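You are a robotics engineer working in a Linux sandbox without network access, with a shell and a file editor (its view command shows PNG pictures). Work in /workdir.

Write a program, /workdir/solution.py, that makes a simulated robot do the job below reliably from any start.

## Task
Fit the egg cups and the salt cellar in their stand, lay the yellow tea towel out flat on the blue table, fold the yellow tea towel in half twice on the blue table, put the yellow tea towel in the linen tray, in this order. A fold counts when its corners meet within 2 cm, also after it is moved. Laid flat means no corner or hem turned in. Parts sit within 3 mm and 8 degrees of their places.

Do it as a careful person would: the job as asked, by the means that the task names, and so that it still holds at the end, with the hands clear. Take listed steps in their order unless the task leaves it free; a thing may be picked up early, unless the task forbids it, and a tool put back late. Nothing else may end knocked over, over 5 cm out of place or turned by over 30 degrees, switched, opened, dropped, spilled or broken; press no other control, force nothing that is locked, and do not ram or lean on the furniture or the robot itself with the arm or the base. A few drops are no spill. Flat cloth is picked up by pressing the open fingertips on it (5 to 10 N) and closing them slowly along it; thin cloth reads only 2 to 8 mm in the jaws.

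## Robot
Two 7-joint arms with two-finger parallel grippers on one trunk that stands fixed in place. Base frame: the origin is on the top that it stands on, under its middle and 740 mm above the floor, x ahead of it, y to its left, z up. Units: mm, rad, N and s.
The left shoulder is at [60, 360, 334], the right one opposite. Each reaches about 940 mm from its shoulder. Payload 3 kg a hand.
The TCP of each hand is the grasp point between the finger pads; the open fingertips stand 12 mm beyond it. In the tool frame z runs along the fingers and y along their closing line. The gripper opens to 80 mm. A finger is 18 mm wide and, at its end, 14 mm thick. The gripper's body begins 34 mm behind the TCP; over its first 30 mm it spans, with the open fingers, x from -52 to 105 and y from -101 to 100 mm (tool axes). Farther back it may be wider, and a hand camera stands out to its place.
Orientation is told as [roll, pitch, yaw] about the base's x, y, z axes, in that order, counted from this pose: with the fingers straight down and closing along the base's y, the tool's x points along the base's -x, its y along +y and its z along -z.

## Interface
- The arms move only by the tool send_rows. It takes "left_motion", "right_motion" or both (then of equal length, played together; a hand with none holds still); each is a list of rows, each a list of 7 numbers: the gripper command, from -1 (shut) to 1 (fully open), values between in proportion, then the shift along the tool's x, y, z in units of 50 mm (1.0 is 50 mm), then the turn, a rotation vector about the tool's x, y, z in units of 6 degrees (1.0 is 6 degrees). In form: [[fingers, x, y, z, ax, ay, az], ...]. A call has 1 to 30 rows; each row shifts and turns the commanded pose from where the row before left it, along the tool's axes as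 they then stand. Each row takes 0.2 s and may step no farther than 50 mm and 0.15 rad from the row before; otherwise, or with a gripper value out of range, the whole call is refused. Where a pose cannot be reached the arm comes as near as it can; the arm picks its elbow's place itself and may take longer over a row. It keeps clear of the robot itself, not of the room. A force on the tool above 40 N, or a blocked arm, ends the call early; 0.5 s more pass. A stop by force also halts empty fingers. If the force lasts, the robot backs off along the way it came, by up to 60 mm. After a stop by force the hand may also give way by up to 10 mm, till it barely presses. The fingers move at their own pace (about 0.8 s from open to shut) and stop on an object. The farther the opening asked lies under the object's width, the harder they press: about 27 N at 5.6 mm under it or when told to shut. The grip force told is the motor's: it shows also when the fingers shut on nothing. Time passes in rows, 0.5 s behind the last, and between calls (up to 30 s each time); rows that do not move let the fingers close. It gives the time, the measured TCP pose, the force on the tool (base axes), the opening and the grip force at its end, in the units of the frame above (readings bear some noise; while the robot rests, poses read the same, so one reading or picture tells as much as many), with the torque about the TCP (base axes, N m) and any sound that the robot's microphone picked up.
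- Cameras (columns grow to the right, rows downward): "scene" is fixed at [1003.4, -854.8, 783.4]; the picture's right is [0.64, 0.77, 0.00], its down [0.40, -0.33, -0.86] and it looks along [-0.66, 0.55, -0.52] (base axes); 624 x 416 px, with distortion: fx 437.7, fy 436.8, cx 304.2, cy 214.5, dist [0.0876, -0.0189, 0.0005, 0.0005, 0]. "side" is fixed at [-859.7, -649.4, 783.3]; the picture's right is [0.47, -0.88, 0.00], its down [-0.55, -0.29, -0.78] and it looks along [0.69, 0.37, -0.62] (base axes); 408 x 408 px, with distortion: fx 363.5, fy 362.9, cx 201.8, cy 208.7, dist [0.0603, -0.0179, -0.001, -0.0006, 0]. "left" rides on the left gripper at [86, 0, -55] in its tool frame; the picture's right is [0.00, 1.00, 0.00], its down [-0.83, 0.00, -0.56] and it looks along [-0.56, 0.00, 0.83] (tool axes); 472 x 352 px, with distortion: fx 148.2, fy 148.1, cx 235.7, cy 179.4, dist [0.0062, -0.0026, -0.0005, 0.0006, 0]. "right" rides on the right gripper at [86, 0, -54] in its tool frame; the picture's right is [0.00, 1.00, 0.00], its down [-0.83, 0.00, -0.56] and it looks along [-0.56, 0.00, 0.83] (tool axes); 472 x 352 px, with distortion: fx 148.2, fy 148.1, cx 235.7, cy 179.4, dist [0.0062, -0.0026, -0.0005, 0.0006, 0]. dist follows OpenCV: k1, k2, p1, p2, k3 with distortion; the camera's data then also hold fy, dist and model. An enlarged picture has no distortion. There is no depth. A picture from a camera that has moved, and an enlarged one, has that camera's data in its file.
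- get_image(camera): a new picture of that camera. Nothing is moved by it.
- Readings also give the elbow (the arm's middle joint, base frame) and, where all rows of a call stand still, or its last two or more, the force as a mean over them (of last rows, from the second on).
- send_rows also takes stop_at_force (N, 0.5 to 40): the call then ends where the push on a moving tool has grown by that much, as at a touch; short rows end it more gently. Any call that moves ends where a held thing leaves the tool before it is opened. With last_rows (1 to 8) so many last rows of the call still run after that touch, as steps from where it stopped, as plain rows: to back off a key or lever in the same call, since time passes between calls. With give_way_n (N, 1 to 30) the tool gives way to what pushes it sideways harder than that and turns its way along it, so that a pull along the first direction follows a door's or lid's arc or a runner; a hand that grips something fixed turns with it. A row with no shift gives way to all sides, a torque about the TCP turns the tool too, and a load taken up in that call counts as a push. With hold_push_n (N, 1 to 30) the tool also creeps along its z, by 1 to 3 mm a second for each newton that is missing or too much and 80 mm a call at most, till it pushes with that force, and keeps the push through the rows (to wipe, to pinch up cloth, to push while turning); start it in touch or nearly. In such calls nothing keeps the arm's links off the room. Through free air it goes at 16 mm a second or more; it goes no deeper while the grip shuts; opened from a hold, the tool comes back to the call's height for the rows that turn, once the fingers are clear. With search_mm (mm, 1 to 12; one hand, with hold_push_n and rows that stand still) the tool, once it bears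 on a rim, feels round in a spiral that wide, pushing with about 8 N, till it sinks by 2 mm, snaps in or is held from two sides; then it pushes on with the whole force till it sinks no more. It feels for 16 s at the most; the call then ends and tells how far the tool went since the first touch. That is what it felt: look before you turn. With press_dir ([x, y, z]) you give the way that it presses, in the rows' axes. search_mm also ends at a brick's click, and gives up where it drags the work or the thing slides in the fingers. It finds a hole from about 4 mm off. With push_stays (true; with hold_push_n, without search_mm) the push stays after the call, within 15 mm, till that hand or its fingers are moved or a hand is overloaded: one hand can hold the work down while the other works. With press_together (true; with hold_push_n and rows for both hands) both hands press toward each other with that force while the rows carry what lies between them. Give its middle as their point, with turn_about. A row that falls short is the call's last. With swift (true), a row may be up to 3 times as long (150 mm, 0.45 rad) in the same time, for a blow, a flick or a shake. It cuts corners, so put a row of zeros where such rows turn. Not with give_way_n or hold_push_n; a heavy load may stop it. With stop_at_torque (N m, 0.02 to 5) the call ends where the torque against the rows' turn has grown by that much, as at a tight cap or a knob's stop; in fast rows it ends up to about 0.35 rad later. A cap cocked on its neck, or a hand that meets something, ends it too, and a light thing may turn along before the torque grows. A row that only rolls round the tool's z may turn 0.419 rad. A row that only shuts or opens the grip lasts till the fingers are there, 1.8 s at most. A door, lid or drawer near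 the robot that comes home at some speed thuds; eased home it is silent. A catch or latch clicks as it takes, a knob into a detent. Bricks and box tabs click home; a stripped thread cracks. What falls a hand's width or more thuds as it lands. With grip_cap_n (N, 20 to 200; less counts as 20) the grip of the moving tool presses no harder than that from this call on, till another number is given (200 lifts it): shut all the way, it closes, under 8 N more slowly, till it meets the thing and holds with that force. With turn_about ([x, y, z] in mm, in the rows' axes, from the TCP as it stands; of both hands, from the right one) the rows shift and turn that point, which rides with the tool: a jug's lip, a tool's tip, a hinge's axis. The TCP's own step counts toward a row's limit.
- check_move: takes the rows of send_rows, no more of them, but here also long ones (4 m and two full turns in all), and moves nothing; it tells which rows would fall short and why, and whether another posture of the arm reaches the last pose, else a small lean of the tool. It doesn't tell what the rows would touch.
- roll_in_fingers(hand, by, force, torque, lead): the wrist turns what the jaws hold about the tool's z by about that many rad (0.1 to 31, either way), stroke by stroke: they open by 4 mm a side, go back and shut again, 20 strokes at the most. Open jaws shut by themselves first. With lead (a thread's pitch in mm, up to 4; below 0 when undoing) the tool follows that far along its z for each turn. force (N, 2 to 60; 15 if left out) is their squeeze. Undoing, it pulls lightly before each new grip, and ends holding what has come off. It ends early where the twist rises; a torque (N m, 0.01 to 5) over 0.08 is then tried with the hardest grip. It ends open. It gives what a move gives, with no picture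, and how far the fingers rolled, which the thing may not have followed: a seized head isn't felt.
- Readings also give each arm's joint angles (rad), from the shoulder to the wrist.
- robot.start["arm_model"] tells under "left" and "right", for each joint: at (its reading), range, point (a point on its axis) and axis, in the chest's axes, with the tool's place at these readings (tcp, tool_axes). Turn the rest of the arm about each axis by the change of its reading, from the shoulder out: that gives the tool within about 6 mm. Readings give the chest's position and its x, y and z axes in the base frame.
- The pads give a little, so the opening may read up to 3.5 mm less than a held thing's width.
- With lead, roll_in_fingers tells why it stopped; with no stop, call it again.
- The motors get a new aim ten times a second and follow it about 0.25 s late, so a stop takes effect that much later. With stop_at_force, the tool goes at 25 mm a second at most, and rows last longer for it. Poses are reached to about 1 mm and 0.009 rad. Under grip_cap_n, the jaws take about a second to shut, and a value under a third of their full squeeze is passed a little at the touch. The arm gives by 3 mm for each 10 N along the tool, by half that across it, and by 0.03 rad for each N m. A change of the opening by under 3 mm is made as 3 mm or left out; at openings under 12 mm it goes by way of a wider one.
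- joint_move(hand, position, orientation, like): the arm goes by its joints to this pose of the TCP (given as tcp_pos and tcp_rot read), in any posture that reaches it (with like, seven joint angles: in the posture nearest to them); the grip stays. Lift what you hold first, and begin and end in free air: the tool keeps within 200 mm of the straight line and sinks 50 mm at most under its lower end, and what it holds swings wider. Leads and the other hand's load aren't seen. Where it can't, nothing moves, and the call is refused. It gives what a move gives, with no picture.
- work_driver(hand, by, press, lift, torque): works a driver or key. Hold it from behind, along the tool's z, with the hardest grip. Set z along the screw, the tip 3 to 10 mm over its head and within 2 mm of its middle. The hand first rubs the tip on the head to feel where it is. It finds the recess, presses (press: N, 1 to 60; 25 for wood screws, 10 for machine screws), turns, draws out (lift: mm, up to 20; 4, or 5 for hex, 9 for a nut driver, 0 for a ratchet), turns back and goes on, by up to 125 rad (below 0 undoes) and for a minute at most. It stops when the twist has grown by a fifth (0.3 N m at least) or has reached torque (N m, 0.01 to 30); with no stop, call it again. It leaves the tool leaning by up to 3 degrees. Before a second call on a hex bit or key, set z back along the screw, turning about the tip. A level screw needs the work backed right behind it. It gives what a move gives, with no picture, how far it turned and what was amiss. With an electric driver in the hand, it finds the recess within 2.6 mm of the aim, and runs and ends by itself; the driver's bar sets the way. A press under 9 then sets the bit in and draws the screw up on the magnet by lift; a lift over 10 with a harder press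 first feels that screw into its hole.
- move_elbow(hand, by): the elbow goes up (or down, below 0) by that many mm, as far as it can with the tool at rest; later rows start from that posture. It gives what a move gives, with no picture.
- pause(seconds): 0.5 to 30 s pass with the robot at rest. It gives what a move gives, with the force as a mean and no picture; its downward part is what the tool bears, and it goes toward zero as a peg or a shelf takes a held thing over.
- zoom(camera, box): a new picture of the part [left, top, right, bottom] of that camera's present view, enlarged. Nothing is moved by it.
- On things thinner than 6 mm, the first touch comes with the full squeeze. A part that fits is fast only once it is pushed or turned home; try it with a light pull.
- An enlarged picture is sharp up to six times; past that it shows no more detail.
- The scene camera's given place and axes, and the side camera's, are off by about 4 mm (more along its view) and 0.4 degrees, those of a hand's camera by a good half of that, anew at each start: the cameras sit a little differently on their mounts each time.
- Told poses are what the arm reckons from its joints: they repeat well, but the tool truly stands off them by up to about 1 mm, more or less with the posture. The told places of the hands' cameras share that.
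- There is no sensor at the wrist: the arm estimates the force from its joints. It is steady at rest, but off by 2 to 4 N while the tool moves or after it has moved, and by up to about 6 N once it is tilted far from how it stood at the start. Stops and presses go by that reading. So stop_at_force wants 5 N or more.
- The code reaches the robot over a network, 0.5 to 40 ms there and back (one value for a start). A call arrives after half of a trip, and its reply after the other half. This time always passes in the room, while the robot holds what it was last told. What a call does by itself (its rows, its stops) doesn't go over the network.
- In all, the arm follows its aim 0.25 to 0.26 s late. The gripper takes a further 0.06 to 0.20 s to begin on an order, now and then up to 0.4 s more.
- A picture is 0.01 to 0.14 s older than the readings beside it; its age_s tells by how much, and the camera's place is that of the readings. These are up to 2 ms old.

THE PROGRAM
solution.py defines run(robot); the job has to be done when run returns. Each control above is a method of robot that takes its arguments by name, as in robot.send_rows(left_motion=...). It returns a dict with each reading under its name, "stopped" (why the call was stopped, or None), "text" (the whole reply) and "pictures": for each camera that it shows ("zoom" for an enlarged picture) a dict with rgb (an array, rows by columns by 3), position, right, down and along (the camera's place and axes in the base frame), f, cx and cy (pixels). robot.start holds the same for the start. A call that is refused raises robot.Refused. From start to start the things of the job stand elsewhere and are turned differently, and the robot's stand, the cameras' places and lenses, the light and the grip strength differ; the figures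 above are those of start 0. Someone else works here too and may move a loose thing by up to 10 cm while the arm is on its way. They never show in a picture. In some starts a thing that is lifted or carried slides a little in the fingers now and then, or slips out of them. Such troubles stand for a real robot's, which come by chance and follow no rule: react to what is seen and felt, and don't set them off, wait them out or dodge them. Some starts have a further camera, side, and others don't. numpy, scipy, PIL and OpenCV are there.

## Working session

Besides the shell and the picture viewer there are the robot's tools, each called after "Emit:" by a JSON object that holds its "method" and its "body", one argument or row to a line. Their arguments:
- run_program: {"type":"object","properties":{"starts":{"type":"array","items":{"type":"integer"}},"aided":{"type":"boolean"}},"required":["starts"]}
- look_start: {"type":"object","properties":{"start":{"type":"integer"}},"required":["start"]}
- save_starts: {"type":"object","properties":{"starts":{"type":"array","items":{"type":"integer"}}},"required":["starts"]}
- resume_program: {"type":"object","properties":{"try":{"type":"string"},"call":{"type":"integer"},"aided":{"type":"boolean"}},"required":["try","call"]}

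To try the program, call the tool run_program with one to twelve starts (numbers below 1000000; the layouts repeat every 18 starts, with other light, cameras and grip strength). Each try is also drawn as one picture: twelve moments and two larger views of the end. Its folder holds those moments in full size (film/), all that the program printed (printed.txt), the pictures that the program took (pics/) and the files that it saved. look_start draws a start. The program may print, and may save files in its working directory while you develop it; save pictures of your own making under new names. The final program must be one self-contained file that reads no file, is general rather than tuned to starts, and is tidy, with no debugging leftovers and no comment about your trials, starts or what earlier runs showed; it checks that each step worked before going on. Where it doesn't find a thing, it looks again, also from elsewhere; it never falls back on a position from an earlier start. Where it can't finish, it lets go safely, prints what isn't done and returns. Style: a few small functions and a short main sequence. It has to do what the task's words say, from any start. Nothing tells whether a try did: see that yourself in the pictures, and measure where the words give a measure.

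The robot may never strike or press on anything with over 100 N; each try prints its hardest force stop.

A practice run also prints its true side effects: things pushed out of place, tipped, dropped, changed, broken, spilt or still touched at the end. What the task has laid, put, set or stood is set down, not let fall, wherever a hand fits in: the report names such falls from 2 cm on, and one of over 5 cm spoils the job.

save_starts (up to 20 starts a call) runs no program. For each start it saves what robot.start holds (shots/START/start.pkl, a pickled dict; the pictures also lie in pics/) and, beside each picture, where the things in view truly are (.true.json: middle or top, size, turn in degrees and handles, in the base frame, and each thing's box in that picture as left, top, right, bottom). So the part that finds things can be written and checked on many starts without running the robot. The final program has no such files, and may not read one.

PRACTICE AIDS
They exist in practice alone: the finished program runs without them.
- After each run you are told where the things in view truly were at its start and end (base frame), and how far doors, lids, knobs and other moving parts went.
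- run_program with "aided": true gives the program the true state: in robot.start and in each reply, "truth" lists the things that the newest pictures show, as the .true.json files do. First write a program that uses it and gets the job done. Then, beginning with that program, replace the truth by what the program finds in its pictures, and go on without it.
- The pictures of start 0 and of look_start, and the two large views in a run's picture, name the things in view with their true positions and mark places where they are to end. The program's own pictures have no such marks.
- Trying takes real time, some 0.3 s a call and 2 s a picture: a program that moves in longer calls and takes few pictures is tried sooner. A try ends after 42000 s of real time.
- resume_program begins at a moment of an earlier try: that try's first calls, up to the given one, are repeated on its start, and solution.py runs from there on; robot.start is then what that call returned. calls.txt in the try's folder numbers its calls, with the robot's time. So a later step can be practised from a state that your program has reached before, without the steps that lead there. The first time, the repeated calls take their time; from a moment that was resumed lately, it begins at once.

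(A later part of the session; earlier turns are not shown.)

```bash
cd /workdir; ls; ls dev dev/parts; cat dev/parts/a_motion.py; cat dev/parts/b_arm.py
```

```text
__pycache__
dev
pics
runs
shots
solution.py
start0
dev:
build.sh
cat.py
devlib.py
e1.py
e10.py
e11.py
e12.py
e13.py
e14.py
e15.py
e16.py
e17.py
e18.py
e2.py
e3.py
e4.py
e5.py
e6.py
e7.py
e8.py
e9.py
k.py
lay.py
lg.sh
lib0.py
m_scene0.png
m_scene1.png
m_scene2.png
m_side0.png
m_side1.png
mont.py
o.png
o.py
parts
place.py
show.sh
sweep.py
sweep2.py
t_ik.py
util.py
v.png
v2.png
x_common.py
y_common.py

dev/parts:
a_motion.py
b_arm.py
import itertools

import cv2
import numpy as np
from scipy import ndimage, optimize
from scipy.spatial.transform import Rotation

HANDS = ("left", "right")
OTHER = {"left": "right", "right": "left"}
SHOULDER = {"left": np.array([60.0, 360.0, 334.0]), "right": np.array([60.0, -360.0, 334.0])}
SIDE = {"left": 1.0, "right": -1.0}
DOWN = np.diag([-1.0, 1.0, -1.0])
UP = np.array([0.0, 0.0, 1.0])


class Trouble(Exception):
    """A step did not work."""


# ---------------------------------------------------------------- geometry

def unit(v):
    v = np.asarray(v, float)
    return v / np.maximum(np.linalg.norm(v, axis=-1, keepdims=True), 1e-9)


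def length(v):
    return np.linalg.norm(v, axis=-1)


def heading(angle):
    return np.stack([np.cos(angle), np.sin(angle)], -1)


def angle_of(v):
    return np.arctan2(v[..., 1], v[..., 0])


def across(v):
    """The vector turned a quarter turn to the left."""
    return np.stack([-v[..., 1], v[..., 0]], -1)


def wrap(angle, near=0.0, period=2 * np.pi):
    return (angle - near + period / 2) % period + near - period / 2


def pose(xy, z, yaw, lean=(0.0, 0.0)):
    """A hand's pose: the TCP, the heading of its camera, and the way its fingers lean (rad)."""
    return np.array([xy[0], xy[1], z, yaw, lean[0], lean[1]], float)


def shifted(p, dx=0.0, dy=0.0, dz=0.0):
    return p + np.array([dx, dy, dz, 0.0, 0.0, 0.0])


def axes_of(p):
    """The tool's axes, as columns, of one pose or of several."""
    p = np.asarray(p, float)
    zero = np.zeros_like(p[..., 0])
    lean = Rotation.from_rotvec(np.stack([p[..., 5], -p[..., 4], zero], -1))
    return (lean * Rotation.from_rotvec(np.stack([zero, zero, p[..., 3]], -1))).as_matrix() @ DOWN


def bearing(hand, xy):
    """The direction of a point as seen from an arm's foot."""
    return wrap(angle_of(np.asarray(xy)[..., :2] - SHOULDER[hand][:2]), -0.7)


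def wrist_yaw(hand, xy, yaw):
    """The yaw, give or take whole turns, that lies within the wrist's range at that point."""
    return wrap(yaw, bearing(hand, xy) - 0.785 * SIDE[hand])


# ---------------------------------------------------------------- the robot

class Rig:
    """The robot, with the poses and openings that its hands were last told."""

    def __init__(self, robot):
        self.robot = robot
        self.state = robot.start
        self.aim = {h: self.measured(h, bearing(h, self.state[h + "_tcp_pos"]) - 0.785 * SIDE[h]) for h in HANDS}
        self.opening = {h: 0.0 if self.holds(h) else min(self.width(h), 80.0) for h in HANDS}

    def call(self, name, **arguments):
        reply = getattr(self.robot, name)(**arguments)
        if "left_tcp_pos" in reply:
            self.state = reply
        return reply

    def measured(self, hand, near=None):
        axes = Rotation.from_euler("xyz", self.state[hand + "_tcp_rot"]).as_matrix() @ DOWN
        lean = unit(axes[:2, 2]) * np.arctan2(length(axes[:2, 2]), -axes[2, 2])
        twist = axes_of(pose((0, 0), 0, 0, lean)).T @ axes
        yaw = wrap(np.arctan2(twist[0, 1], twist[0, 0]), self.aim[hand][3] if near is None else near)
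        return np.array([*self.state[hand + "_tcp_pos"], yaw, *lean])

    def width(self, hand):
        return self.state[hand + "_width"]

    def force(self, hand):
        return np.array(self.state[hand + "_wrist_force"])

    def holds(self, hand):
        return self.width(hand) > 0.7 and self.state[hand + "_grip_force"] > 4

    def rows(self, paths, step, turn):
        """Rows that take the hands through their poses in step with each other."""
        rows = {h: [] for h in paths}
        last = {h: self.aim[h] for h in paths}
        for goals in zip(*paths.values()):
            legs = {h: g - last[h] for h, g in zip(paths, goals)}
            count = max(max(length(d[:3]) / step, length(d[3:]) / turn) for d in legs.values())
            count = max(1, int(np.ceil(count - 1e-6)))
            for h, d in legs.items():
                poses = last[h] + np.linspace(0, 1, count + 1)[:, None] * d
                axes = axes_of(poses)
                back = axes[:-1].transpose(0, 2, 1)
                shifts = (back @ np.diff(poses[:, :3], axis=0)[..., None])[..., 0] / 50
                turns = Rotation.from_matrix(back @ axes[1:]).as_rotvec() / np.radians(6)
                rows[h] += np.c_[np.full(count, self.opening[h] / 40 - 1), shifts, turns].tolist()
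                last[h] = poses[-1]
        return rows

    def move(self, paths, step=48.0, **options):
        """Takes each hand through its list of poses. Tells why it stopped early, else None."""
        rows = self.rows(paths, step, 0.14)
        for first in range(0, len(next(iter(rows.values()))), 30):
            reply = self.call("send_rows", **{h + "_motion": r[first:first + 30] for h, r in rows.items()}, **options)
            why = reply["stopped"] or next((key for key in reply if "short" in key), None)
            if why:
                self.aim.update({h: self.measured(h) for h in paths})
                return why
            self.aim.update({h: self.measured(h, self.aim[h][3] - sum(r[6] for r in rows[h][first:first + 30]) * np.radians(6))
                             for h in paths})
        self.aim.update({h: np.array(path[-1], float) for h, path in paths.items()})
        return None

    def go(self, paths, step=48.0, **options):
        why = self.move(paths, step, **options)
        if why:
            raise Trouble(why)

    def can(self, paths):
        rows = self.rows(paths, 400.0, 1.2)
        try:
            return "short" not in self.call("check_move", **{h + "_motion": r for h, r in rows.items()})["text"]
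        except self.robot.Refused:
            return False

    def grip(self, hands, opening, rows=1, **options):
        self.opening.update({h: opening for h in hands})
        self.call("send_rows", **{h + "_motion": [[opening / 40 - 1, 0, 0, 0, 0, 0, 0]] * rows for h in hands}, **options)


# ---------------------------------------------------------------- the arms' postures

JOINT_LOW = np.array([-2.862, -1.728, -2.862, 0.105, -2.862, -0.576, -3.648])
JOINT_HIGH = np.array([2.862, 1.728, 2.862, 3.037, 2.862, 3.124, 2.077])
UPPER_ARM, FOREARM, KINK, WRIST, HAND = 316.0, 384.0, 82.5, 88.0, 207.0

# Balls that cover the gripper's body, its cameras and its open fingers: tool x, y, z and radius.
HAND_BALLS = np.array([(0, y, -62, 33) for y in (-70, -35, 0, 35, 70)]
                      + [(-34, 0, -52, 24), (88, 0, -56, 26), (50, 0, -80, 20), (0, 0, -115, 46)]
                      + [(0, y, -120, 28) for y in (-62, 62)]
                      + [(0, y, z, 12) for y in (-38, 38) for z in (-22, 0)], float)
# Balls that cover the mast, its bracket and the arms' feet: base x, y, z and radius.
MAST_BALLS = np.array([(10 - 0.21 * z, 0, z, 24) for z in range(130, 1100, 40)]
                      + [(x, 0, 92, 35) for x in (-88, -45, 0, 42)] + [(0, 0, 22, 48)], float)
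FOOT_BALLS = np.array([(0, 0, z, 62) for z in (90, 140, 190, 240)]
                      + [(0, 0, 25, 74), (-60, 0, 70, 72), (-90, 50, 0, 55), (-90, -50, 0, 55)], float)


def dot(a, b):
    return (a * b).sum(-1, keepdims=True)


def postures(hand, poses, last_joint):
    """The joint angles that reach the poses with those angles of the last joint: four ways each, NaN for none."""
    mirror = np.array([1.0, -SIDE[hand], 1.0])
    axes = axes_of(poses)
    q7 = np.asarray(last_joint, float)[:, None, None, None]
    along = (axes[..., 2] * mirror)[..., None, None, None, :]
    out = (-axes[..., 0] * mirror)[..., None, None, None, :] * np.cos(q7) \
        - SIDE[hand] * (axes[..., 1] * mirror)[..., None, None, None, :] * np.sin(q7)
    span = ((poses[..., :3] - SHOULDER[hand]) * mirror)[..., None, None, None, :] - HAND * along - WRIST * out
    upper, lower = np.hypot(UPPER_ARM, KINK), np.hypot(FOREARM, KINK)
    with np.errstate(invalid="ignore"):
        q4 = np.arctan(KINK / UPPER_ARM) + np.arctan(KINK / FOREARM) \
            + np.arccos((dot(span, span) - upper ** 2 - lower ** 2) / (2 * upper * lower))
        ahead = FOREARM + UPPER_ARM * np.cos(q4) + KINK * np.sin(q4)
        q6 = np.arctan2(dot(span, out), dot(span, along)) + np.array([1.0, -1.0])[:, None, None] \
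            * np.arccos(ahead / np.hypot(dot(span, out), dot(span, along)))
    fore = along * np.cos(q6) + out * np.sin(q6)
    under = (span - ahead * fore) / (KINK * np.cos(q4) - KINK - UPPER_ARM * np.sin(q4))
    arm = fore * np.cos(q4) - under * np.sin(q4)
    hinge = np.cross(fore, under)
    knuckle = np.cross(out, along)
    q5 = np.arctan2(dot(np.cross(hinge, knuckle), fore), dot(hinge, knuckle))
    flip = np.array([1.0, -1.0])[:, None]
    q2 = flip * np.arccos(np.clip(arm[..., 2:], -1, 1))
    q1 = np.arctan2(flip * arm[..., 1:2], flip * arm[..., :1])
    pivot = np.concatenate([-np.sin(q1), np.cos(q1), 0 * q1], -1)
    q3 = np.arctan2(dot(np.cross(pivot, hinge), arm), dot(pivot, hinge))
    joints = np.concatenate(np.broadcast_arrays(q1, q2, q3, q4, q5, wrap(q6, 1.3), q7), -1)
    return joints.reshape(*np.shape(poses)[:-1], -1, 7)


def arm_balls(hand, joints):
    """Balls that cover an arm in its postures: two for the shoulder, then outward, with the gripper last."""
    q = np.moveaxis(np.asarray(joints, float), -1, 0)[..., None]
    c, s, side = np.cos(q), np.sin(q), -SIDE[hand]
    radial = np.concatenate([c[0], s[0], 0 * c[0]], -1)
    pivot = np.cross(UP, radial)
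    arm = UP * c[1] + radial * s[1]
    hinge = pivot * c[2] + np.cross(arm, pivot) * s[2]
    front = np.cross(hinge, arm)
    fore, under = arm * c[3] + front * s[3], front * c[3] - arm * s[3]
    knuckle = hinge * c[4] + np.cross(fore, hinge) * s[4]
    below = np.cross(knuckle, fore)
    along, out = fore * c[5] + below * s[5], fore * s[5] - below * c[5]
    tool_x, tool_y = knuckle * s[6] - out * c[6], side * (knuckle * c[6] + out * s[6])
    elbow = UPPER_ARM * arm + KINK * front
    wrist = elbow - KINK * under + FOREARM * fore
    tcp = wrist + WRIST * out + HAND * along
    balls = [(70 * pivot, 60), (-70 * pivot, 60), (90 * arm, 58), (160 * arm, 58), (235 * arm + 15 * front, 60),
             (elbow + 52 * hinge, 58), (elbow - 52 * hinge, 58), (wrist - 300 * fore + 15 * under, 60),
             (wrist - 230 * fore, 56), (wrist - 160 * fore + 60 * knuckle, 40), (wrist - 95 * fore + 85 * knuckle, 36),
             (wrist + 75 * knuckle, 54), (wrist, 52), (wrist + WRIST * out - 35 * along, 48),
             (wrist + WRIST * out + 30 * along, 48)]
    balls += [(tcp + x * tool_x + y * tool_y + z * along, r) for x, y, z, r in HAND_BALLS]
    centres = np.stack([b[0] for b in balls], -2) * [1.0, side, 1.0] + SHOULDER[hand]
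    return np.concatenate([centres, np.broadcast_to(np.array([[b[1]] for b in balls]), centres[..., :1].shape)], -1)


def gap(balls, others):
    """The least distance between two sets of balls."""
    a, b = balls[..., :3], others[..., :3]
    squared = dot(a, a) + np.swapaxes(dot(b, b), -1, -2) - 2 * a @ np.swapaxes(b, -1, -2)
    return (np.sqrt(np.maximum(squared, 0)) - balls[..., 3:] - np.swapaxes(others[..., 3:], -1, -2)).min((-1, -2))


def foot_balls(hand):
    return FOOT_BALLS + [*SHOULDER[hand][:2], 0.0, 0.0]
```

```bash
cd /workdir/dev; cat devlib.py; cat y_common.py; cat e18.py; cat k.py; cat build.sh show.sh lg.sh
```

```text
# ======================= development only
import os, time, builtins, traceback, pickle
np.set_printoptions(precision=1, suppress=True, linewidth=200, formatter={'float': lambda v: '%.1f' % v, 'int': lambda v: '%d' % v})
def log(*a):
    with open('log.txt', 'a') as f: builtins.print(*a, file=f)
try: START = int(os.getcwd().split('start')[-1])
except Exception: START = 0
VAR = START // 18
class Dev:
    truth = {}; n = 0; t0 = time.time()
def note_truth(r):
    for t in r.get('truth') or []:
        Dev.truth.setdefault(t['name'], [])
    for name in {t['name'] for t in r.get('truth') or []}:
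        Dev.truth[name] = [t for t in r['truth'] if t['name'] == name]
_call = Rig.call
def dev_call(self, name, **k):
    t = time.time(); r = _call(self, name, **k); note_truth(r); Dev.n += 1
    if name == 'check_move':
        if 'short' in r['text']: log('#%d' % Dev.n, 'check', r['text'][:260].replace('\n', ' | '))
    elif 'left_tcp_pos' in r:
        hs = [h for h in HANDS if h + '_motion' in k or k.get('hand') == h] or list(HANDS)
        log('#%d' % Dev.n, name[:9], 'r%.0f' % (time.time() - t), 't', r['t'], *['%s %s F%s w%s/%s q%s e%s' % (h[0], np.r_[self.measured(h)[:3], np.degrees(self.measured(h)[3:])], r[h + '_wrist_force'], r[h + '_width'], r[h + '_grip_force'], str([round(v, 2) for v in r[h + '_joint angles']]).replace(' ', ''), np.array(r[h + '_elbow']).astype(int)) for h in hs],
            (r['stopped'] or '')[:90], *[(a, r[a]) for a in r if 'short' in a or 'sound' in a or 'heard' in a])
    return r
Rig.call = dev_call
def true_corners(rig, tag=''):
    if not Dev.truth.get('yellow tea towel'): return None
    t = Dev.truth['yellow tea towel'][0]
    log('TOWEL', tag, np.array(t['own_corners']).astype(int).tolist(), t['lies_open'], t['top_z'], {k: v for k, v in t.items() if k not in ('name', 'centre', 'corners', 'own_corners', 'lies_open', 'top_z', 'box')})
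    return np.array(t['own_corners'])
def snap(rig, tag, X=(400, -50, 0), r=400, cam='scene'):
    if not hasattr(Dev, 'cams'): Dev.cams = {}
    if cam not in Dev.cams: Dev.cams[cam] = rig.call('get_image', camera=cam)['pictures'][cam]
    p = Dev.cams[cam]; d = np.array(X) - p['position']; z = d @ p['along']; u = p['f'] * (d @ p['right']) / z + p['cx']; v = p['f'] * (d @ p['down']) / z + p['cy']; w = p['f'] * r / z
    H, W = p['rgb'].shape[:2]
    q = rig.call('zoom', camera=cam, box=[float(max(0, u - w)), float(max(0, v - w * H / W)), float(min(W, u + w)), float(min(H, v + w * H / W))])['pictures']['zoom']
    keep(tag, q['rgb']); true_corners(rig, tag); return q
def keep(tag, rgb):
    Dev.k = getattr(Dev, 'k', 0) + 1
    cv2.imwrite('s%02d_%s.png' % (Dev.k, tag), np.ascontiguousarray(rgb[:, :, ::-1]))
def guarded(f):
    def run(robot):
        note_truth(robot.start)
        try: f(robot)
        except Exception as e:
            log(traceback.format_exc()); builtins.print('EXC', repr(e)[:200])
        log('REAL', int(time.time() - Dev.t0))
    return run
def rep(*a):
    log('REP',*a)
    with open('rep.txt','a') as f: builtins.print(*a,file=f)
class Table:
    def __init__(s,c,u): s.c=np.asarray(c,float); s.u=np.asarray(u,float); s.v=-across(s.u); s.yu=angle_of(s.u); s.yv=angle_of(s.v)
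    def at(s,u,v): return s.c+s.u*u+s.v*v
    def of(s,p): return (np.asarray(p)[...,:2]-s.c)@np.stack([s.u,s.v],1)
def true_table():
    t=Dev.truth['blue table'][0]; return Table(t['top'][:2],-heading(np.radians(t['yaw'])))
def wrist_span(hand,p):
    along=axes_of(p)[...,2]; f=p[...,:3]-HAND*along-SHOULDER[hand]; h=dot(f,along)
    return np.hypot(h[...,0],length(f-h*along)-WRIST)
def elbow_out(hand,p):
    along=axes_of(p)[...,2]; f=p[...,:3]-HAND*along-SHOULDER[hand]; w=f-WRIST*unit(f-dot(f,along)*along); d=length(w)
    return 327*np.cos(np.arctan2(w[...,2],length(w[...,:2]))+np.arccos(np.clip((d*d+327**2-393**2)/(654*d),-1,1)))
def poised(hand,xy,z,yaw,free=False):
    out=unit(np.asarray(xy)-SHOULDER[hand][:2]); e=out if free else heading(yaw)
    leans=np.array(sorted(np.arange(-.62-min(z,200)/500,.36+min(z,200)/400,.02),key=abs))
    P=np.array([pose(xy,z,wrist_yaw(hand,xy,yaw),e*l) for l in leans]); s=wrist_span(hand,P)
    return P[np.argmin(np.maximum(0,np.maximum(250-s,s-675))+np.maximum(0,-110-elbow_out(hand,P))+10*abs(leans))]
def facing(hand,xy,yaw):
    def cost(y):
        p=poised(hand,xy,15,y); return max(0,250-wrist_span(hand,p))+abs(p[3]-bearing(hand,xy)+.785*SIDE[hand])
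    return min((yaw,yaw+np.pi),key=cost)
def tips(p): return 12*np.cos(length(p[4:]))+9*np.sin(abs(p[4:]@heading(p[3])))
def swing(rig,h):
    q=rig.state[h+'_joint angles']; e=np.array(rig.state[h+'_elbow'])-SHOULDER[h]
    return abs(across(unit(rig.measured(h)[:2]-SHOULDER[h][:2]))@e[:2])
def elbows(rig,hands=HANDS,limit=35):
    for h in hands:
        if swing(rig,h)>limit: rig.call('move_elbow',hand=h,by=200)
def reach(rig,paths,step=48,tol=4):
    for i in range(3):
        why=rig.move(paths,step)
        if why and 'short' not in why: raise Trouble(why)
        if all(length(rig.measured(h)[:3]-p[-1][:3])<tol for h,p in paths.items()): return
        rig.aim.update({h:rig.measured(h) for h in paths}); paths={h:p[-1:] for h,p in paths.items()}
    raise Trouble('not reached')
def jaws(rig,hands,widths,shift=None,**o):
    rows={h:[] for h in hands}
    for h in hands:
        for w in widths:
            d=np.r_[shift[h]*(w-rig.opening[h]),0] if shift else np.zeros(3)
            rows[h].append([w/40-1,*(axes_of(rig.aim[h]).T@d/50),0,0,0]); rig.opening[h]=w; rig.aim[h]=shifted(rig.aim[h],*d)
    r=rig.call('send_rows',**{h+'_motion':v for h,v in rows.items()},**o)
    if r['stopped']: rig.aim.update({h:rig.measured(h) for h in hands})
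    return r['stopped']
def up(rig,h,z):
    p=rig.aim[h]; return poised(h,p[:2],z,p[3]) if abs(poised(h,p[:2],z,p[3])[3]-p[3])<1 else shifted(p,dz=z-p[2])
def nip(rig,h,p,inward,w,roll=.025,sweep=0,dz=0,stepw=5,tag='',yaw=None):
    """closing along inward; the outer finger is the lower one; sweep 1: the inner finger stands still"""
    yaw=facing(h,p,angle_of(inward)+np.pi/2) if yaw is None else yaw
    P=poised(h,p,15,yaw); P[4:]+=inward*roll; P[2]=tips(P)+.5+dz; rig.opening[h]=w
    reach(rig,{h:[poised(h,p,110,yaw)]}); elbows(rig,[h])
    reach(rig,{h:[shifted(P,dz=40)]}); reach(rig,{h:[shifted(P,dz=6)]},step=8); why=rig.move({h:[P]},step=1.5); z=rig.measured(h)[2]-P[2]
    why2=None if why else jaws(rig,[h],[float(v) for v in np.arange(w-stepw,13,-stepw)]+[0,0],{h:-inward*sweep/2} if sweep else None)
    if why2: rig.move({h:[shifted(rig.measured(h),dz=1.5)]}); rig.grip([h],0,2)
    ok=not why and rig.width(h)>1.1
    rep('nip',tag,h,'give %.1f'%z,'w',rig.width(h),rig.state[h+'_grip_force'],ok,*[s.split(' at ')[1][:5] for s in(why,why2) if s and ' at ' in s])
    if not ok:
        rig.move({h:[shifted(rig.measured(h),dz=3)]}); rig.grip([h],w); reach(rig,{h:[poised(h,p,110,yaw)]})
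    return ok
def taut(rig,more,force=6):
    d=unit((rig.aim['left']-rig.aim['right'])[:2]); rig.move({h:[shifted(rig.aim[h],*(d*SIDE[h]*5))] for h in HANDS},step=3)
    why=rig.move({h:[shifted(rig.aim[h],*(d*SIDE[h]*more/2))] for h in HANDS},step=10,stop_at_force=force)
    s=length(rig.aim['left'][:3]-rig.aim['right'][:3]); rep('span',int(s),bool(why)); return s
def pic(rig,h,tag,box=None):
    p=rig.call('zoom',camera=h,box=box)['pictures']['zoom'] if box else rig.call('get_image',camera=h)['pictures'][h]
    keep(tag,p['rgb']); pickle.dump((p,{k:v for k,v in rig.state.items() if k not in('pictures','truth')},dict(Dev.truth)),open('s%02d_%s.pkl'%(Dev.k,tag),'wb')); return p
def tw(): return Dev.truth['yellow tea towel'][0]
def corners(T): return T.of(np.array(tw()['own_corners']))
def tell(T,tag):
    c=np.array(tw()['own_corners']); rep(tag,tw()['lies_open'],'top',tw()['top_z'],[int(length(c[i]-c[i-1])) for i in range(4)],str(np.c_[corners(T),c[:,2]].round().astype(int).tolist()).replace(' ',''))
    return corners(T)
def inward_yaw(T,h): return T.yu+(np.pi if h=='left' else 0)
def hover(rig,T,h,z=300,du=215):
    p=poised(h,T.at(T.mid+du*SIDE[h],190),z,inward_yaw(T,h)); return p
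def survey(rig,T,tag,hands=HANDS):
    reach(rig,{h:[up(rig,h,max(rig.aim[h][2],130)),hover(rig,T,h)] for h in hands}); elbows(rig,hands)
    for h in hands: pic(rig,h,tag+'_'+h[0],[100,10,372,213])
    return tell(T,tag)
def scene(rig,T,tag,z=0,r=380): snap(rig,tag,(*T.at(T.mid,190),z),r)
def slide_tray(rig,T,frm,to):
    h='left'; (c0,a0),(c1,a1)=frm,to
    def P(c,a,z): return poised(h,c-heading(a)*113,z,a+turn)
    turn=facing(h,c0-heading(a0)*113,a0+np.pi/2)-a0; rig.opening[h]=40
    reach(rig,{h:[P(c0,a0,150)]}); elbows(rig,[h]); reach(rig,{h:[P(c0,a0,26)]},step=25); rig.grip([h],0); rep('rim',rig.width(h))
    reach(rig,{h:[P(c0+(c1-c0)*k,a0+(a1-a0)*k,26) for k in(.5,1)]},step=14); rig.grip([h],30); reach(rig,{h:[P(c1,a1,150)]})
    pic(rig,h,'tray'); t=Dev.truth['linen tray inside'][0]; rep('tray',T.of(t['top']),t['yaw'],'wanted',T.of(c1),np.degrees(a1).round())
def tray_now(T):
    t=Dev.truth['linen tray inside'][0]; return np.array(t['top'][:2]),wrap(np.radians(t['yaw']),T.yu,np.pi)
SPOT=np.array([380.,-60])
def fetch(rig,T):
    h='right'; c=np.array(tw()['own_corners'][0])[:2]; d=unit(np.array(tw()['centre'])[:2]-c); p=c+d*22
    S=SHOULDER[h][:2]; b0,b1=bearing(h,rig.aim[h]),bearing(h,p); yaw=angle_of(d)
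    P=poised(h,p,15,yaw); P[2]=tips(P)+.3; rig.opening[h]=40
    arc=[pose(S+heading(b)*430,330,b+(P[3]-b1)*k+(rig.aim[h][3]-b0)*(1-k)) for k in np.linspace(0,1,5)[1:-1] for b in [b0+(b1-b0)*k]]
    reach(rig,{h:arc+[poised(h,p,200,yaw)]}); elbows(rig,[h]); pic(rig,h,'heap')
    reach(rig,{h:[shifted(P,dz=70),shifted(P,dz=8),P]}); rig.grip([h],0,2); rep('first',rig.width(h))
    reach(rig,{h:[poised(h,p,200,yaw),pose(S+heading(b1)*max(330,length(p-S)-60),480,P[3],heading(b1)*.1),pose(S+heading(b1)*400,740,P[3],heading(b1)*.5)]}); elbows(rig,[h])
    b2=bearing(h,SPOT)
    reach(rig,{h:[pose(S+heading(b)*(400+39*k),740+30*k,b+(P[3]-b1)*(1-k)+.45*k,heading(b)*.55) for k in np.linspace(0,1,8)[1:] for b in [b1+(b2-b1)*k]]}); elbows(rig,[h])
def take_lowest(rig,T):
    hd=np.radians(-110); e=heading(hd); h='left'; rig.opening[h]=80
    reach(rig,{h:[pose(SPOT-e*260,300,hd,e*.6),pose(SPOT-e*150,215,hd,e*1.2)]}); rig.call('pause',seconds=1.5); pic(rig,h,'air')
    c=np.array(tw()['own_corners']); c=c[np.argmin(c[:,2])]; z=c[2]+20; rep('lowest',c)
    reach(rig,{h:[pose(c[:2]-e*90,z,hd,e*1.5),pose(c[:2]+e*3,z,hd,e*1.5)]},step=35); rig.grip([h],0,2); rep('air',rig.width(h))
def both(T,span,v,z,yaw,free=True): return {h:poised(h,T.at(T.mid+SIDE[h]*span/2,v),z,yaw[h],free) for h in HANDS}
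def lay(rig,T,span,yaw,prof,free=True,step=32):
    P=[both(T,span,v,z,yaw,free) for v,z in prof]; reach(rig,{h:[p[h] for p in P] for h in HANDS},step=step)
def diagonal(rig,T,way=1):
    yaw={h:inward_yaw(T,h) for h in HANDS}; P=both(T,500,170,330,yaw); a,b=rig.aim['left'],rig.aim['right']
    mid={'left':(a+P['left'])/2,'right':(b+P['right'])/2}; mid['left'][2]=300; mid['right'][2]=600
    reach(rig,{h:[mid[h],P[h]] for h in HANDS}); elbows(rig); s=taut(rig,70)
    lay(rig,T,s-12,yaw,[(205+way*v,z) for v,z in [(-125,300),(-115,265),(5,170),(130,75)]]); elbows(rig)
    h='left'; reach(rig,{h:[shifted(rig.aim[h],*(-T.v*10*way-T.u*25),-20)]}); rig.grip([h],40)
def spread(rig,shift,hands=HANDS,dz=1.3):
    reach(rig,{h:[shifted(rig.aim[h],dz=tips(rig.aim[h])+dz-rig.aim[h][2])] for h in hands},step=2)
    why=jaws(rig,hands,[14.,23.,32.,41.,50.],shift)
    if why: rep('spread',why[:90])
    reach(rig,{h:[shifted(rig.aim[h],dz=30)] for h in hands})
def sides(c):
    o=np.argsort(c[:,1]); return [{h:max(c[k],key=lambda p:p[0]*SIDE[h]) for h in HANDS} for k in(o[:2],o[2:])]
def setup(robot):
    rig=Rig(robot); T=true_table(); T.mid=100; return rig,T

IN=lambda e:[(425,390),(425,190),(360,165),(e+60,60),(e+15,30),(e,22)]
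OUT=lambda e:[(e-350,390),(e-362,355),(e-310,318),(e-30,50),(e,22)]
def grab_edge(rig,T,c,far,along_u,tag='edge'):
    for h in HANDS:
        for i in range(4):
            E=sides(c)[far]; a=unit(T.at(*E[OTHER[h]])-T.at(*E[h])); b=across(a)*SIDE[h]*(1-2*far)
            p,d=(a*21+b*(10+4*i),a) if along_u else (a*(12+4*i)+b*21,b)
            if nip(rig,h,T.at(*E[h])+p,d,50+4*i,sweep=along_u*.9,tag=tag): break
            c=survey(rig,T,'again',[h])
    return {g:wrap(T.yv if along_u else T.yu,rig.aim[g][3],np.pi) for g in HANDS}
def ends(T,c):
    o=np.argsort(c[:,0]); return [T.at(*c[k].mean(0)) for k in(o[:2],o[2:])]
def gaps(tag):
    c=np.array(tw()['own_corners']); rep(tag,'gaps',[int(length(c[i]-c[j])) for i,j in((0,1),(2,3),(0,3),(1,2),(0,2),(1,3))])
def why_n(*whys): return [s.split(' at ')[1][:5] for s in whys if s and ' at ' in s]
def press_pinch(rig,spots,w,layers=1,force=7,step=4,tag='',high=True,shift=None):
    P={h:poised(h,p,15,y) for h,(p,y) in spots.items()}
    for p in P.values(): p[2]=tips(p)+2.5+1.2*layers
    rig.opening.update({h:w for h in P})
    if high: reach(rig,{h:[poised(h,p,110,y)] for h,(p,y) in spots.items()}); elbows(rig,P)
    reach(rig,{h:[shifted(p,dz=30)] for h,p in P.items()}); why=rig.move({h:[p] for h,p in P.items()},step=7)
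    why2=None if why else jaws(rig,list(P),[w]*4+[float(v) for v in np.arange(w-step,11,-step)]+[0,0],shift,hold_push_n=force)
    for h in P: rig.aim[h][2]=rig.measured(h)[2]
    if why or why2: rig.move({h:[shifted(rig.measured(h),dz=1.5)] for h in P}); rig.grip(list(P),0,2)
    w1=[rig.width(h) for h in P]; z=[round(rig.aim[h][2],1) for h in P]
    rig.move({h:[shifted(rig.aim[h],dz=40)] for h in P},step=14)
    rep('pinch',tag,'z',*z,'w',w1,[rig.width(h) for h in P],*why_n(why,why2)); return [rig.width(h) for h in P]
def slide(rig,way,prof,step=30,frm=None):
    """both hands move by (distance along way, height)"""
    A=frm or dict(rig.aim); P=[{h:poised(h,A[h][:2]+way*d,z,A[h][3],z>100) for h in HANDS} for d,z in prof]
    reach(rig,{h:[p[h] for p in P] for h in HANDS},step=step)
def put(rig,T,way,sweep):
    rig.grip(HANDS,22); A=dict(rig.aim)
    if sweep: slide(rig,way,[(50,20)],step=12)
    slide(rig,way,[(0,130)]); return A
@guarded
def run(robot):
    Dev.truth['blue table']=[{'top':[290,205,0],'yaw':-135}]
    rig,T=setup(robot); c=survey(rig,T,'flat'); N,F=sides(c); n,f=[T.at(*(e['left']+e['right'])/2) for e in(N,F)]; b=unit(f-n)
    reach(rig,{'left':[poised('left',T.at(230,30),250,T.yv)],'right':[poised('right',T.at(-20,330),250,T.yv+np.pi)]})
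    press_pinch(rig,{'left':(n+b*11,angle_of(b)),'right':(f-b*11,angle_of(-b))},W1,tag='f1'); 
    for h in HANDS: pic(rig,h,'tent1_'+h[0])
    c=tell(T,'tent1'); rep('legs',[int(min(length(np.array(p[:2])-rig.aim[h][:2]) for h in HANDS)) for p in tw()['own_corners']])
    A=dict(rig.aim); way=-T.u
    slide(rig,way,[(-20,150),(-90,290)]); elbows(rig); scene(rig,T,'f1hang',130,300); tell(T,'f1hang')
    slide(rig,way,[(-100,245),(-50,205),(135,45),(170,22)],frm=A); put(rig,T,way,1); c=survey(rig,T,'f1'); gaps('f1'); scene(rig,T,'f1',0,260)
    N,F=[c[k].mean(0) for k in(np.argsort(c[:,1])[:2],np.argsort(c[:,1])[2:])]; m=T.at(*(N+F)/2); a=across(unit(T.at(*F)-T.at(*N)))
    press_pinch(rig,{'left':(m-a*14,angle_of(-a)),'right':(m-a*222,angle_of(a))},W2,2,tag='f2')
    for h in HANDS: pic(rig,h,'tent2_'+h[0])
    c=tell(T,'tent2'); rep('legs',[int(length(np.array(p[:2])-rig.aim['left'][:2])) for p in tw()['own_corners']])
    slide(rig,T.v-T.u*.5,[(20,130),(110,220)]); elbows(rig); scene(rig,T,'f2hang',100,260); tell(T,'f2hang'); way=-T.v
    slide(rig,way,[(-10,170),(40,130),(135,45),(170,24)]); A=put(rig,T,way,0); scene(rig,T,'f2',0,260); tell(T,'f2'); gaps('f2')
    for h in HANDS: pic(rig,h,'f2_'+h[0])
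    press_pinch(rig,{h:(A[h][:2]+way*2,A[h][3]) for h in HANDS},56,4,tag='loop',high=False)
    slide(rig,T.v,[(20,130),(170,220)]); scene(rig,T,'f3hang',100,260); tell(T,'f3hang')
    slide(rig,way,[(-10,170),(40,130),(135,45),(170,26)]); put(rig,T,way,1); scene(rig,T,'f3',0,260); tell(T,'f3'); gaps('f3')
W1,W2=58,80
#!/bin/bash
cd /workdir/dev; cat parts/*.py devlib.py "$@" > ../solution.py; python3 -m py_compile ../solution.py; date
#!/bin/bash
# show.sh runprefix cols height pattern
cd /workdir; python3 dev/cat.py dev/v.png $2 $3 $(for r in $(ls -d runs/$1_* | sort -V); do ls $r/s[0-9]*.png | grep -E "$4"; done)
#!/bin/bash
# lg.sh rundir from-line-regex : short log
grep -v '^  ' /workdir/runs/$1/log.txt | sed -E 's/ q\[[^]]*\] e\[[^]]*\]//g; s/send_rows/rows/; s/\.0([] ,])/\1/g; s/ -0([] ,])/ 0\1/g' | awk "/$2/{f=1} f" | cut -c1-${3:-250}
```

View /workdir/dev/v.png

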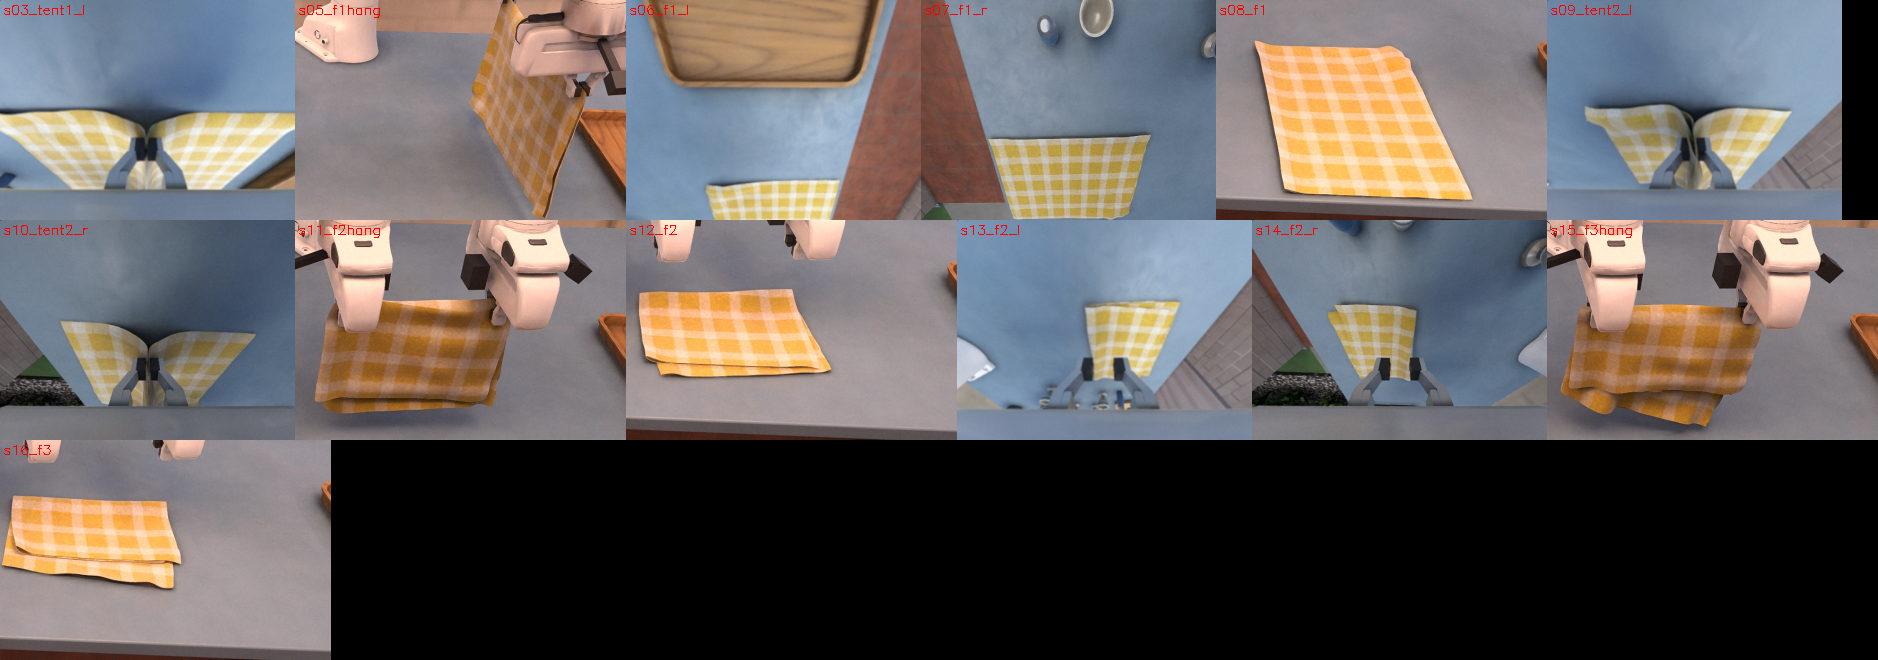

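```bash
cd /workdir; cat runs/022*/rep.txt; ls runs; ls shots/0 shots/0/pics; cat dev/e14.py | tail -40; cat dev/util.py
```

```text
flat 1.0 top 17.0 [507, 333, 513, 348] [[-161,18,4],[-156,351,1],[357,364,1],[347,16,1]]
pinch f1 z 15.8 14.9 w [2.5, 2.5] [2.5, 2.5] 50 N 
tent1 0.9 top 60.0 [454, 346, 456, 348] [[-133,20,4],[-124,366,1],[332,363,1],[322,15,1]]
legs [226, 227, 230, 228]
f1hang 0.06 top 295.0 [27, 347, 10, 346] [[165,14,41],[195,361,42],[198,369,36],[191,23,37]]
f1 0.51 top 20.0 [31, 349, 11, 350] [[127,12,1],[163,360,1],[173,366,1],[158,16,2]]
f1 gaps [349, 350, 31, 11, 357, 343]
pinch f2 z 15.1 13.6 w [12.4, 3.7] [5.0, 3.7]
tent2 0.38 top 73.0 [28, 259, 9, 257] [[136,58,1],[158,316,1],[165,321,2],[161,64,12]]
legs [131, 127, 133, 127]
f2hang 0.05 top 242.0 [18, 26, 11, 20] [[115,307,55],[90,308,65],[101,305,66],[120,298,70]]
f2 0.27 top 22.0 [20, 25, 9, 24] [[127,273,6],[102,272,4],[112,272,4],[127,253,2]]
f2 gaps [25, 24, 20, 9, 15, 31]
pinch loop z 17.0 14.6 w [3.1, 12.7] [2.8, 12.4]
f3hang 0.07 top 228.0 [11, 71, 16, 75] [[64,312,18],[88,317,85],[103,310,88],[72,304,19]]
f3 0.28 top 20.0 [5, 73, 28, 60] [[81,272,5],[83,198,8],[107,212,1],[83,267,4]]
f3 gaps [73, 60, 5, 28, 65, 69]
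002_start2
003_start2
004_start11
004_start16
004_start4
004_start6
005_start2
005_start20
005_start38
005_start56
006_start2
006_start20
006_start38
006_start56
007_start2
007_start20
007_start38
007_start56
008_start2
009_start2
009_start20
009_start38
009_start56
010_start2
011_start2
011_start20
011_start38
011_start56
012_start2
013_start2
014_start2
014_start20
014_start38
014_start56
015_start12
015_start2
015_start20
015_start30
015_start38
015_start48
015_start56
015_start66
016_start2
016_start20
016_start48
016_start66
017_start48
018_start48
019_start48
020_start48
021_start48
022_start48
shots/0:
pics
start.pkl

shots/0/pics:
000_left.json
000_left.png
000_left.true.json
000_right.json
000_right.png
000_right.true.json
000_scene.json
000_scene.png
000_scene.true.json
000_side.json
000_side.png
000_side.true.json
                E=sides(c)[far]; a=unit(T.at(*E[OTHER[h]])-T.at(*E[h])); b=across(a)*SIDE[h]*(1-2*far)
                p,d=(a*21+b*(10+4*i),a) if V<2 else (a*(12+4*i)+b*21,b)
                if nip(rig,h,T.at(*E[h])+p,d,50+4*i,tag='edge'): break
                c=survey(rig,T,'again',[h])
        yaw={g:(facing(g,rig.aim[g][:2],T.yv) if V<2 else inward_yaw(T,g)) for g in HANDS}
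        yaw={g:wrap(yaw[g],rig.aim[g][3],np.pi) for g in HANDS}
        P=both(T,430,200,380,yaw); reach(rig,{g:[up(rig,g,90),P[g]] for g in HANDS}); elbows(rig); s=taut(rig,70); scene(rig,T,'long',200)
        inset=10 if V<2 else 21
        lay(rig,T,s-3,yaw,OUT(355-inset) if far else IN(25+inset),free=V>=2)
        spread(rig,{g:(T.u*SIDE[g] if V<2 else T.v*(2*far-1))/2 for g in HANDS}); c=survey(rig,T,'flat%d'%k)
        if tw()['lies_open']>.97: break
    return c
def fold1(rig,T,c):
    for h in HANDS:
        for i in range(3):
            near,far=[{g:T.at(*e[g]) for g in HANDS} for e in sides(c)]; b=unit(far[h]-near[h]); a=-across(b)*SIDE[h]
            if nip(rig,h,(near[h]+far[h])/2+a*(12+5*i),b,70,roll=0,dz=.6,tag='mid',yaw=angle_of(a)): break
    yaw={h:inward_yaw(T,h) for h in HANDS}; P=both(T,450,220,230,yaw)
    reach(rig,{g:[up(rig,g,100),P[g]] for g in HANDS}); elbows(rig); s=taut(rig,50); scene(rig,T,'f1hang',100); tell(T,'f1hang')
    lay(rig,T,s-3,yaw,[(360,200),(310,160),(165,45),(130,20)]); rig.grip(HANDS,24); return survey(rig,T,'f1')
def ends(T,c):
    o=np.argsort(c[:,0]); return [T.at(*c[k].mean(0)) for k in(o[:2],o[2:])]
def fold2(rig,T,c,V):
    h='left'; reach(rig,{'right':[poised('right',T.at(-260,230),380,T.yu,True)]})
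    lo,hi=ends(T,c); a=unit(lo-hi); side=-across(a)*np.sign(-across(a)@-T.v); lo,hi=lo+side*78,hi+side*78
    for i in range(3):
        if nip(rig,h,hi+a*(18+4*i),a,70,roll=.05,sweep=.6,dz=1.2,tag='end'): break
    yaw=rig.aim[h][3]; Q=lambda p,z:poised(h,p,z,yaw)
    if V%2:
        reach(rig,{h:[Q(hi+a*60,110),Q(hi+a*250,230)]},step=30); scene(rig,T,'f2hang',100); tell(T,'f2hang')
        reach(rig,{h:[Q(lo-a*80,110),Q(lo-a*12,26)]},step=25); rig.grip([h],30); return survey(rig,T,'f2',[h])
    reach(rig,{h:[Q(hi+a*60,150),Q(hi+a*200,530)]},step=35); rig.call('pause',seconds=1); scene(rig,T,'f2hang',200,450); tell(T,'f2hang')
    reach(rig,{h:[Q(hi+a*260,470),Q(hi+a*490,240)]},step=25); scene(rig,T,'f2half',100); c=tell(T,'f2half')
    z=np.array(tw()['own_corners'])[:,2]; e=T.at(*c[np.argsort(z)[:2]].mean(0))+side*78
    reach(rig,{h:[Q(e+a*170,180),Q(e+a*70,90),Q(e+a*24,24)]},step=25); spread(rig,{h:-a/2},[h],5.); return survey(rig,T,'f2',[h])
@guarded
def run(robot):
    rig,T=setup(robot); V=VAR%4; home=tray_now(T); aside=(T.at(500,180),T.yu)
    slide_tray(rig,T,home,aside); reach(rig,{'left':[hover(rig,T,'left')]})
    c=flatten(rig,T,V); c=fold1(rig,T,c); c=fold2(rig,T,c,V//2); scene(rig,T,'end')
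import pickle, numpy as np, cv2, json, glob
def load(i): return pickle.load(open(f'/workdir/shots/{i}/start.pkl','rb'))
def truth(i):
    th={}
    for f in sorted(glob.glob(f'/workdir/shots/{i}/pics/*.true.json')):
        for t in json.load(open(f))['things']:
            th[(t['name'],tuple(t.get('centre',t.get('top'))))]=t
    return list(th.values())
def project(p,X):
    X=np.asarray(X,float)-np.asarray(p['position'])
    z=X@np.asarray(p['along']); z=np.where(z>1,z,np.nan)
    x=X@np.asarray(p['right'])/z; y=X@np.asarray(p['down'])/z
    d=p.get('dist')
    if d is not None:
        r2=x*x+y*y; r2=np.where(r2>6,np.nan,r2); k=1+d[0]*r2+d[1]*r2*r2+d[4]*r2**3
        x,y=x*k+2*d[2]*x*y+d[3]*(r2+2*x*x),y*k+d[2]*(r2+2*y*y)+2*d[3]*x*y
    return np.stack([p['f']*x+p['cx'],p.get('fy',p['f'])*y+p['cy']],-1)
def ortho(p,x0,x1,y0,y1,res,z=0):
    # picture: up = +x, left = +y
    xs=np.arange(x1,x0,-res); ys=np.arange(y1,y0,-res)
    X,Y=np.meshgrid(xs,ys,indexing='ij')
    uv=np.nan_to_num(project(p,np.stack([X,Y,X*0+z],-1)),nan=-99).astype(np.float32)
    return cv2.remap(p['rgb'],uv[...,0],uv[...,1],cv2.INTER_LINEAR)
def loadpic(f):
    p=json.load(open(f[:-4]+'.json')); p['rgb']=cv2.imread(f)[:,:,::-1].copy(); return p
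```

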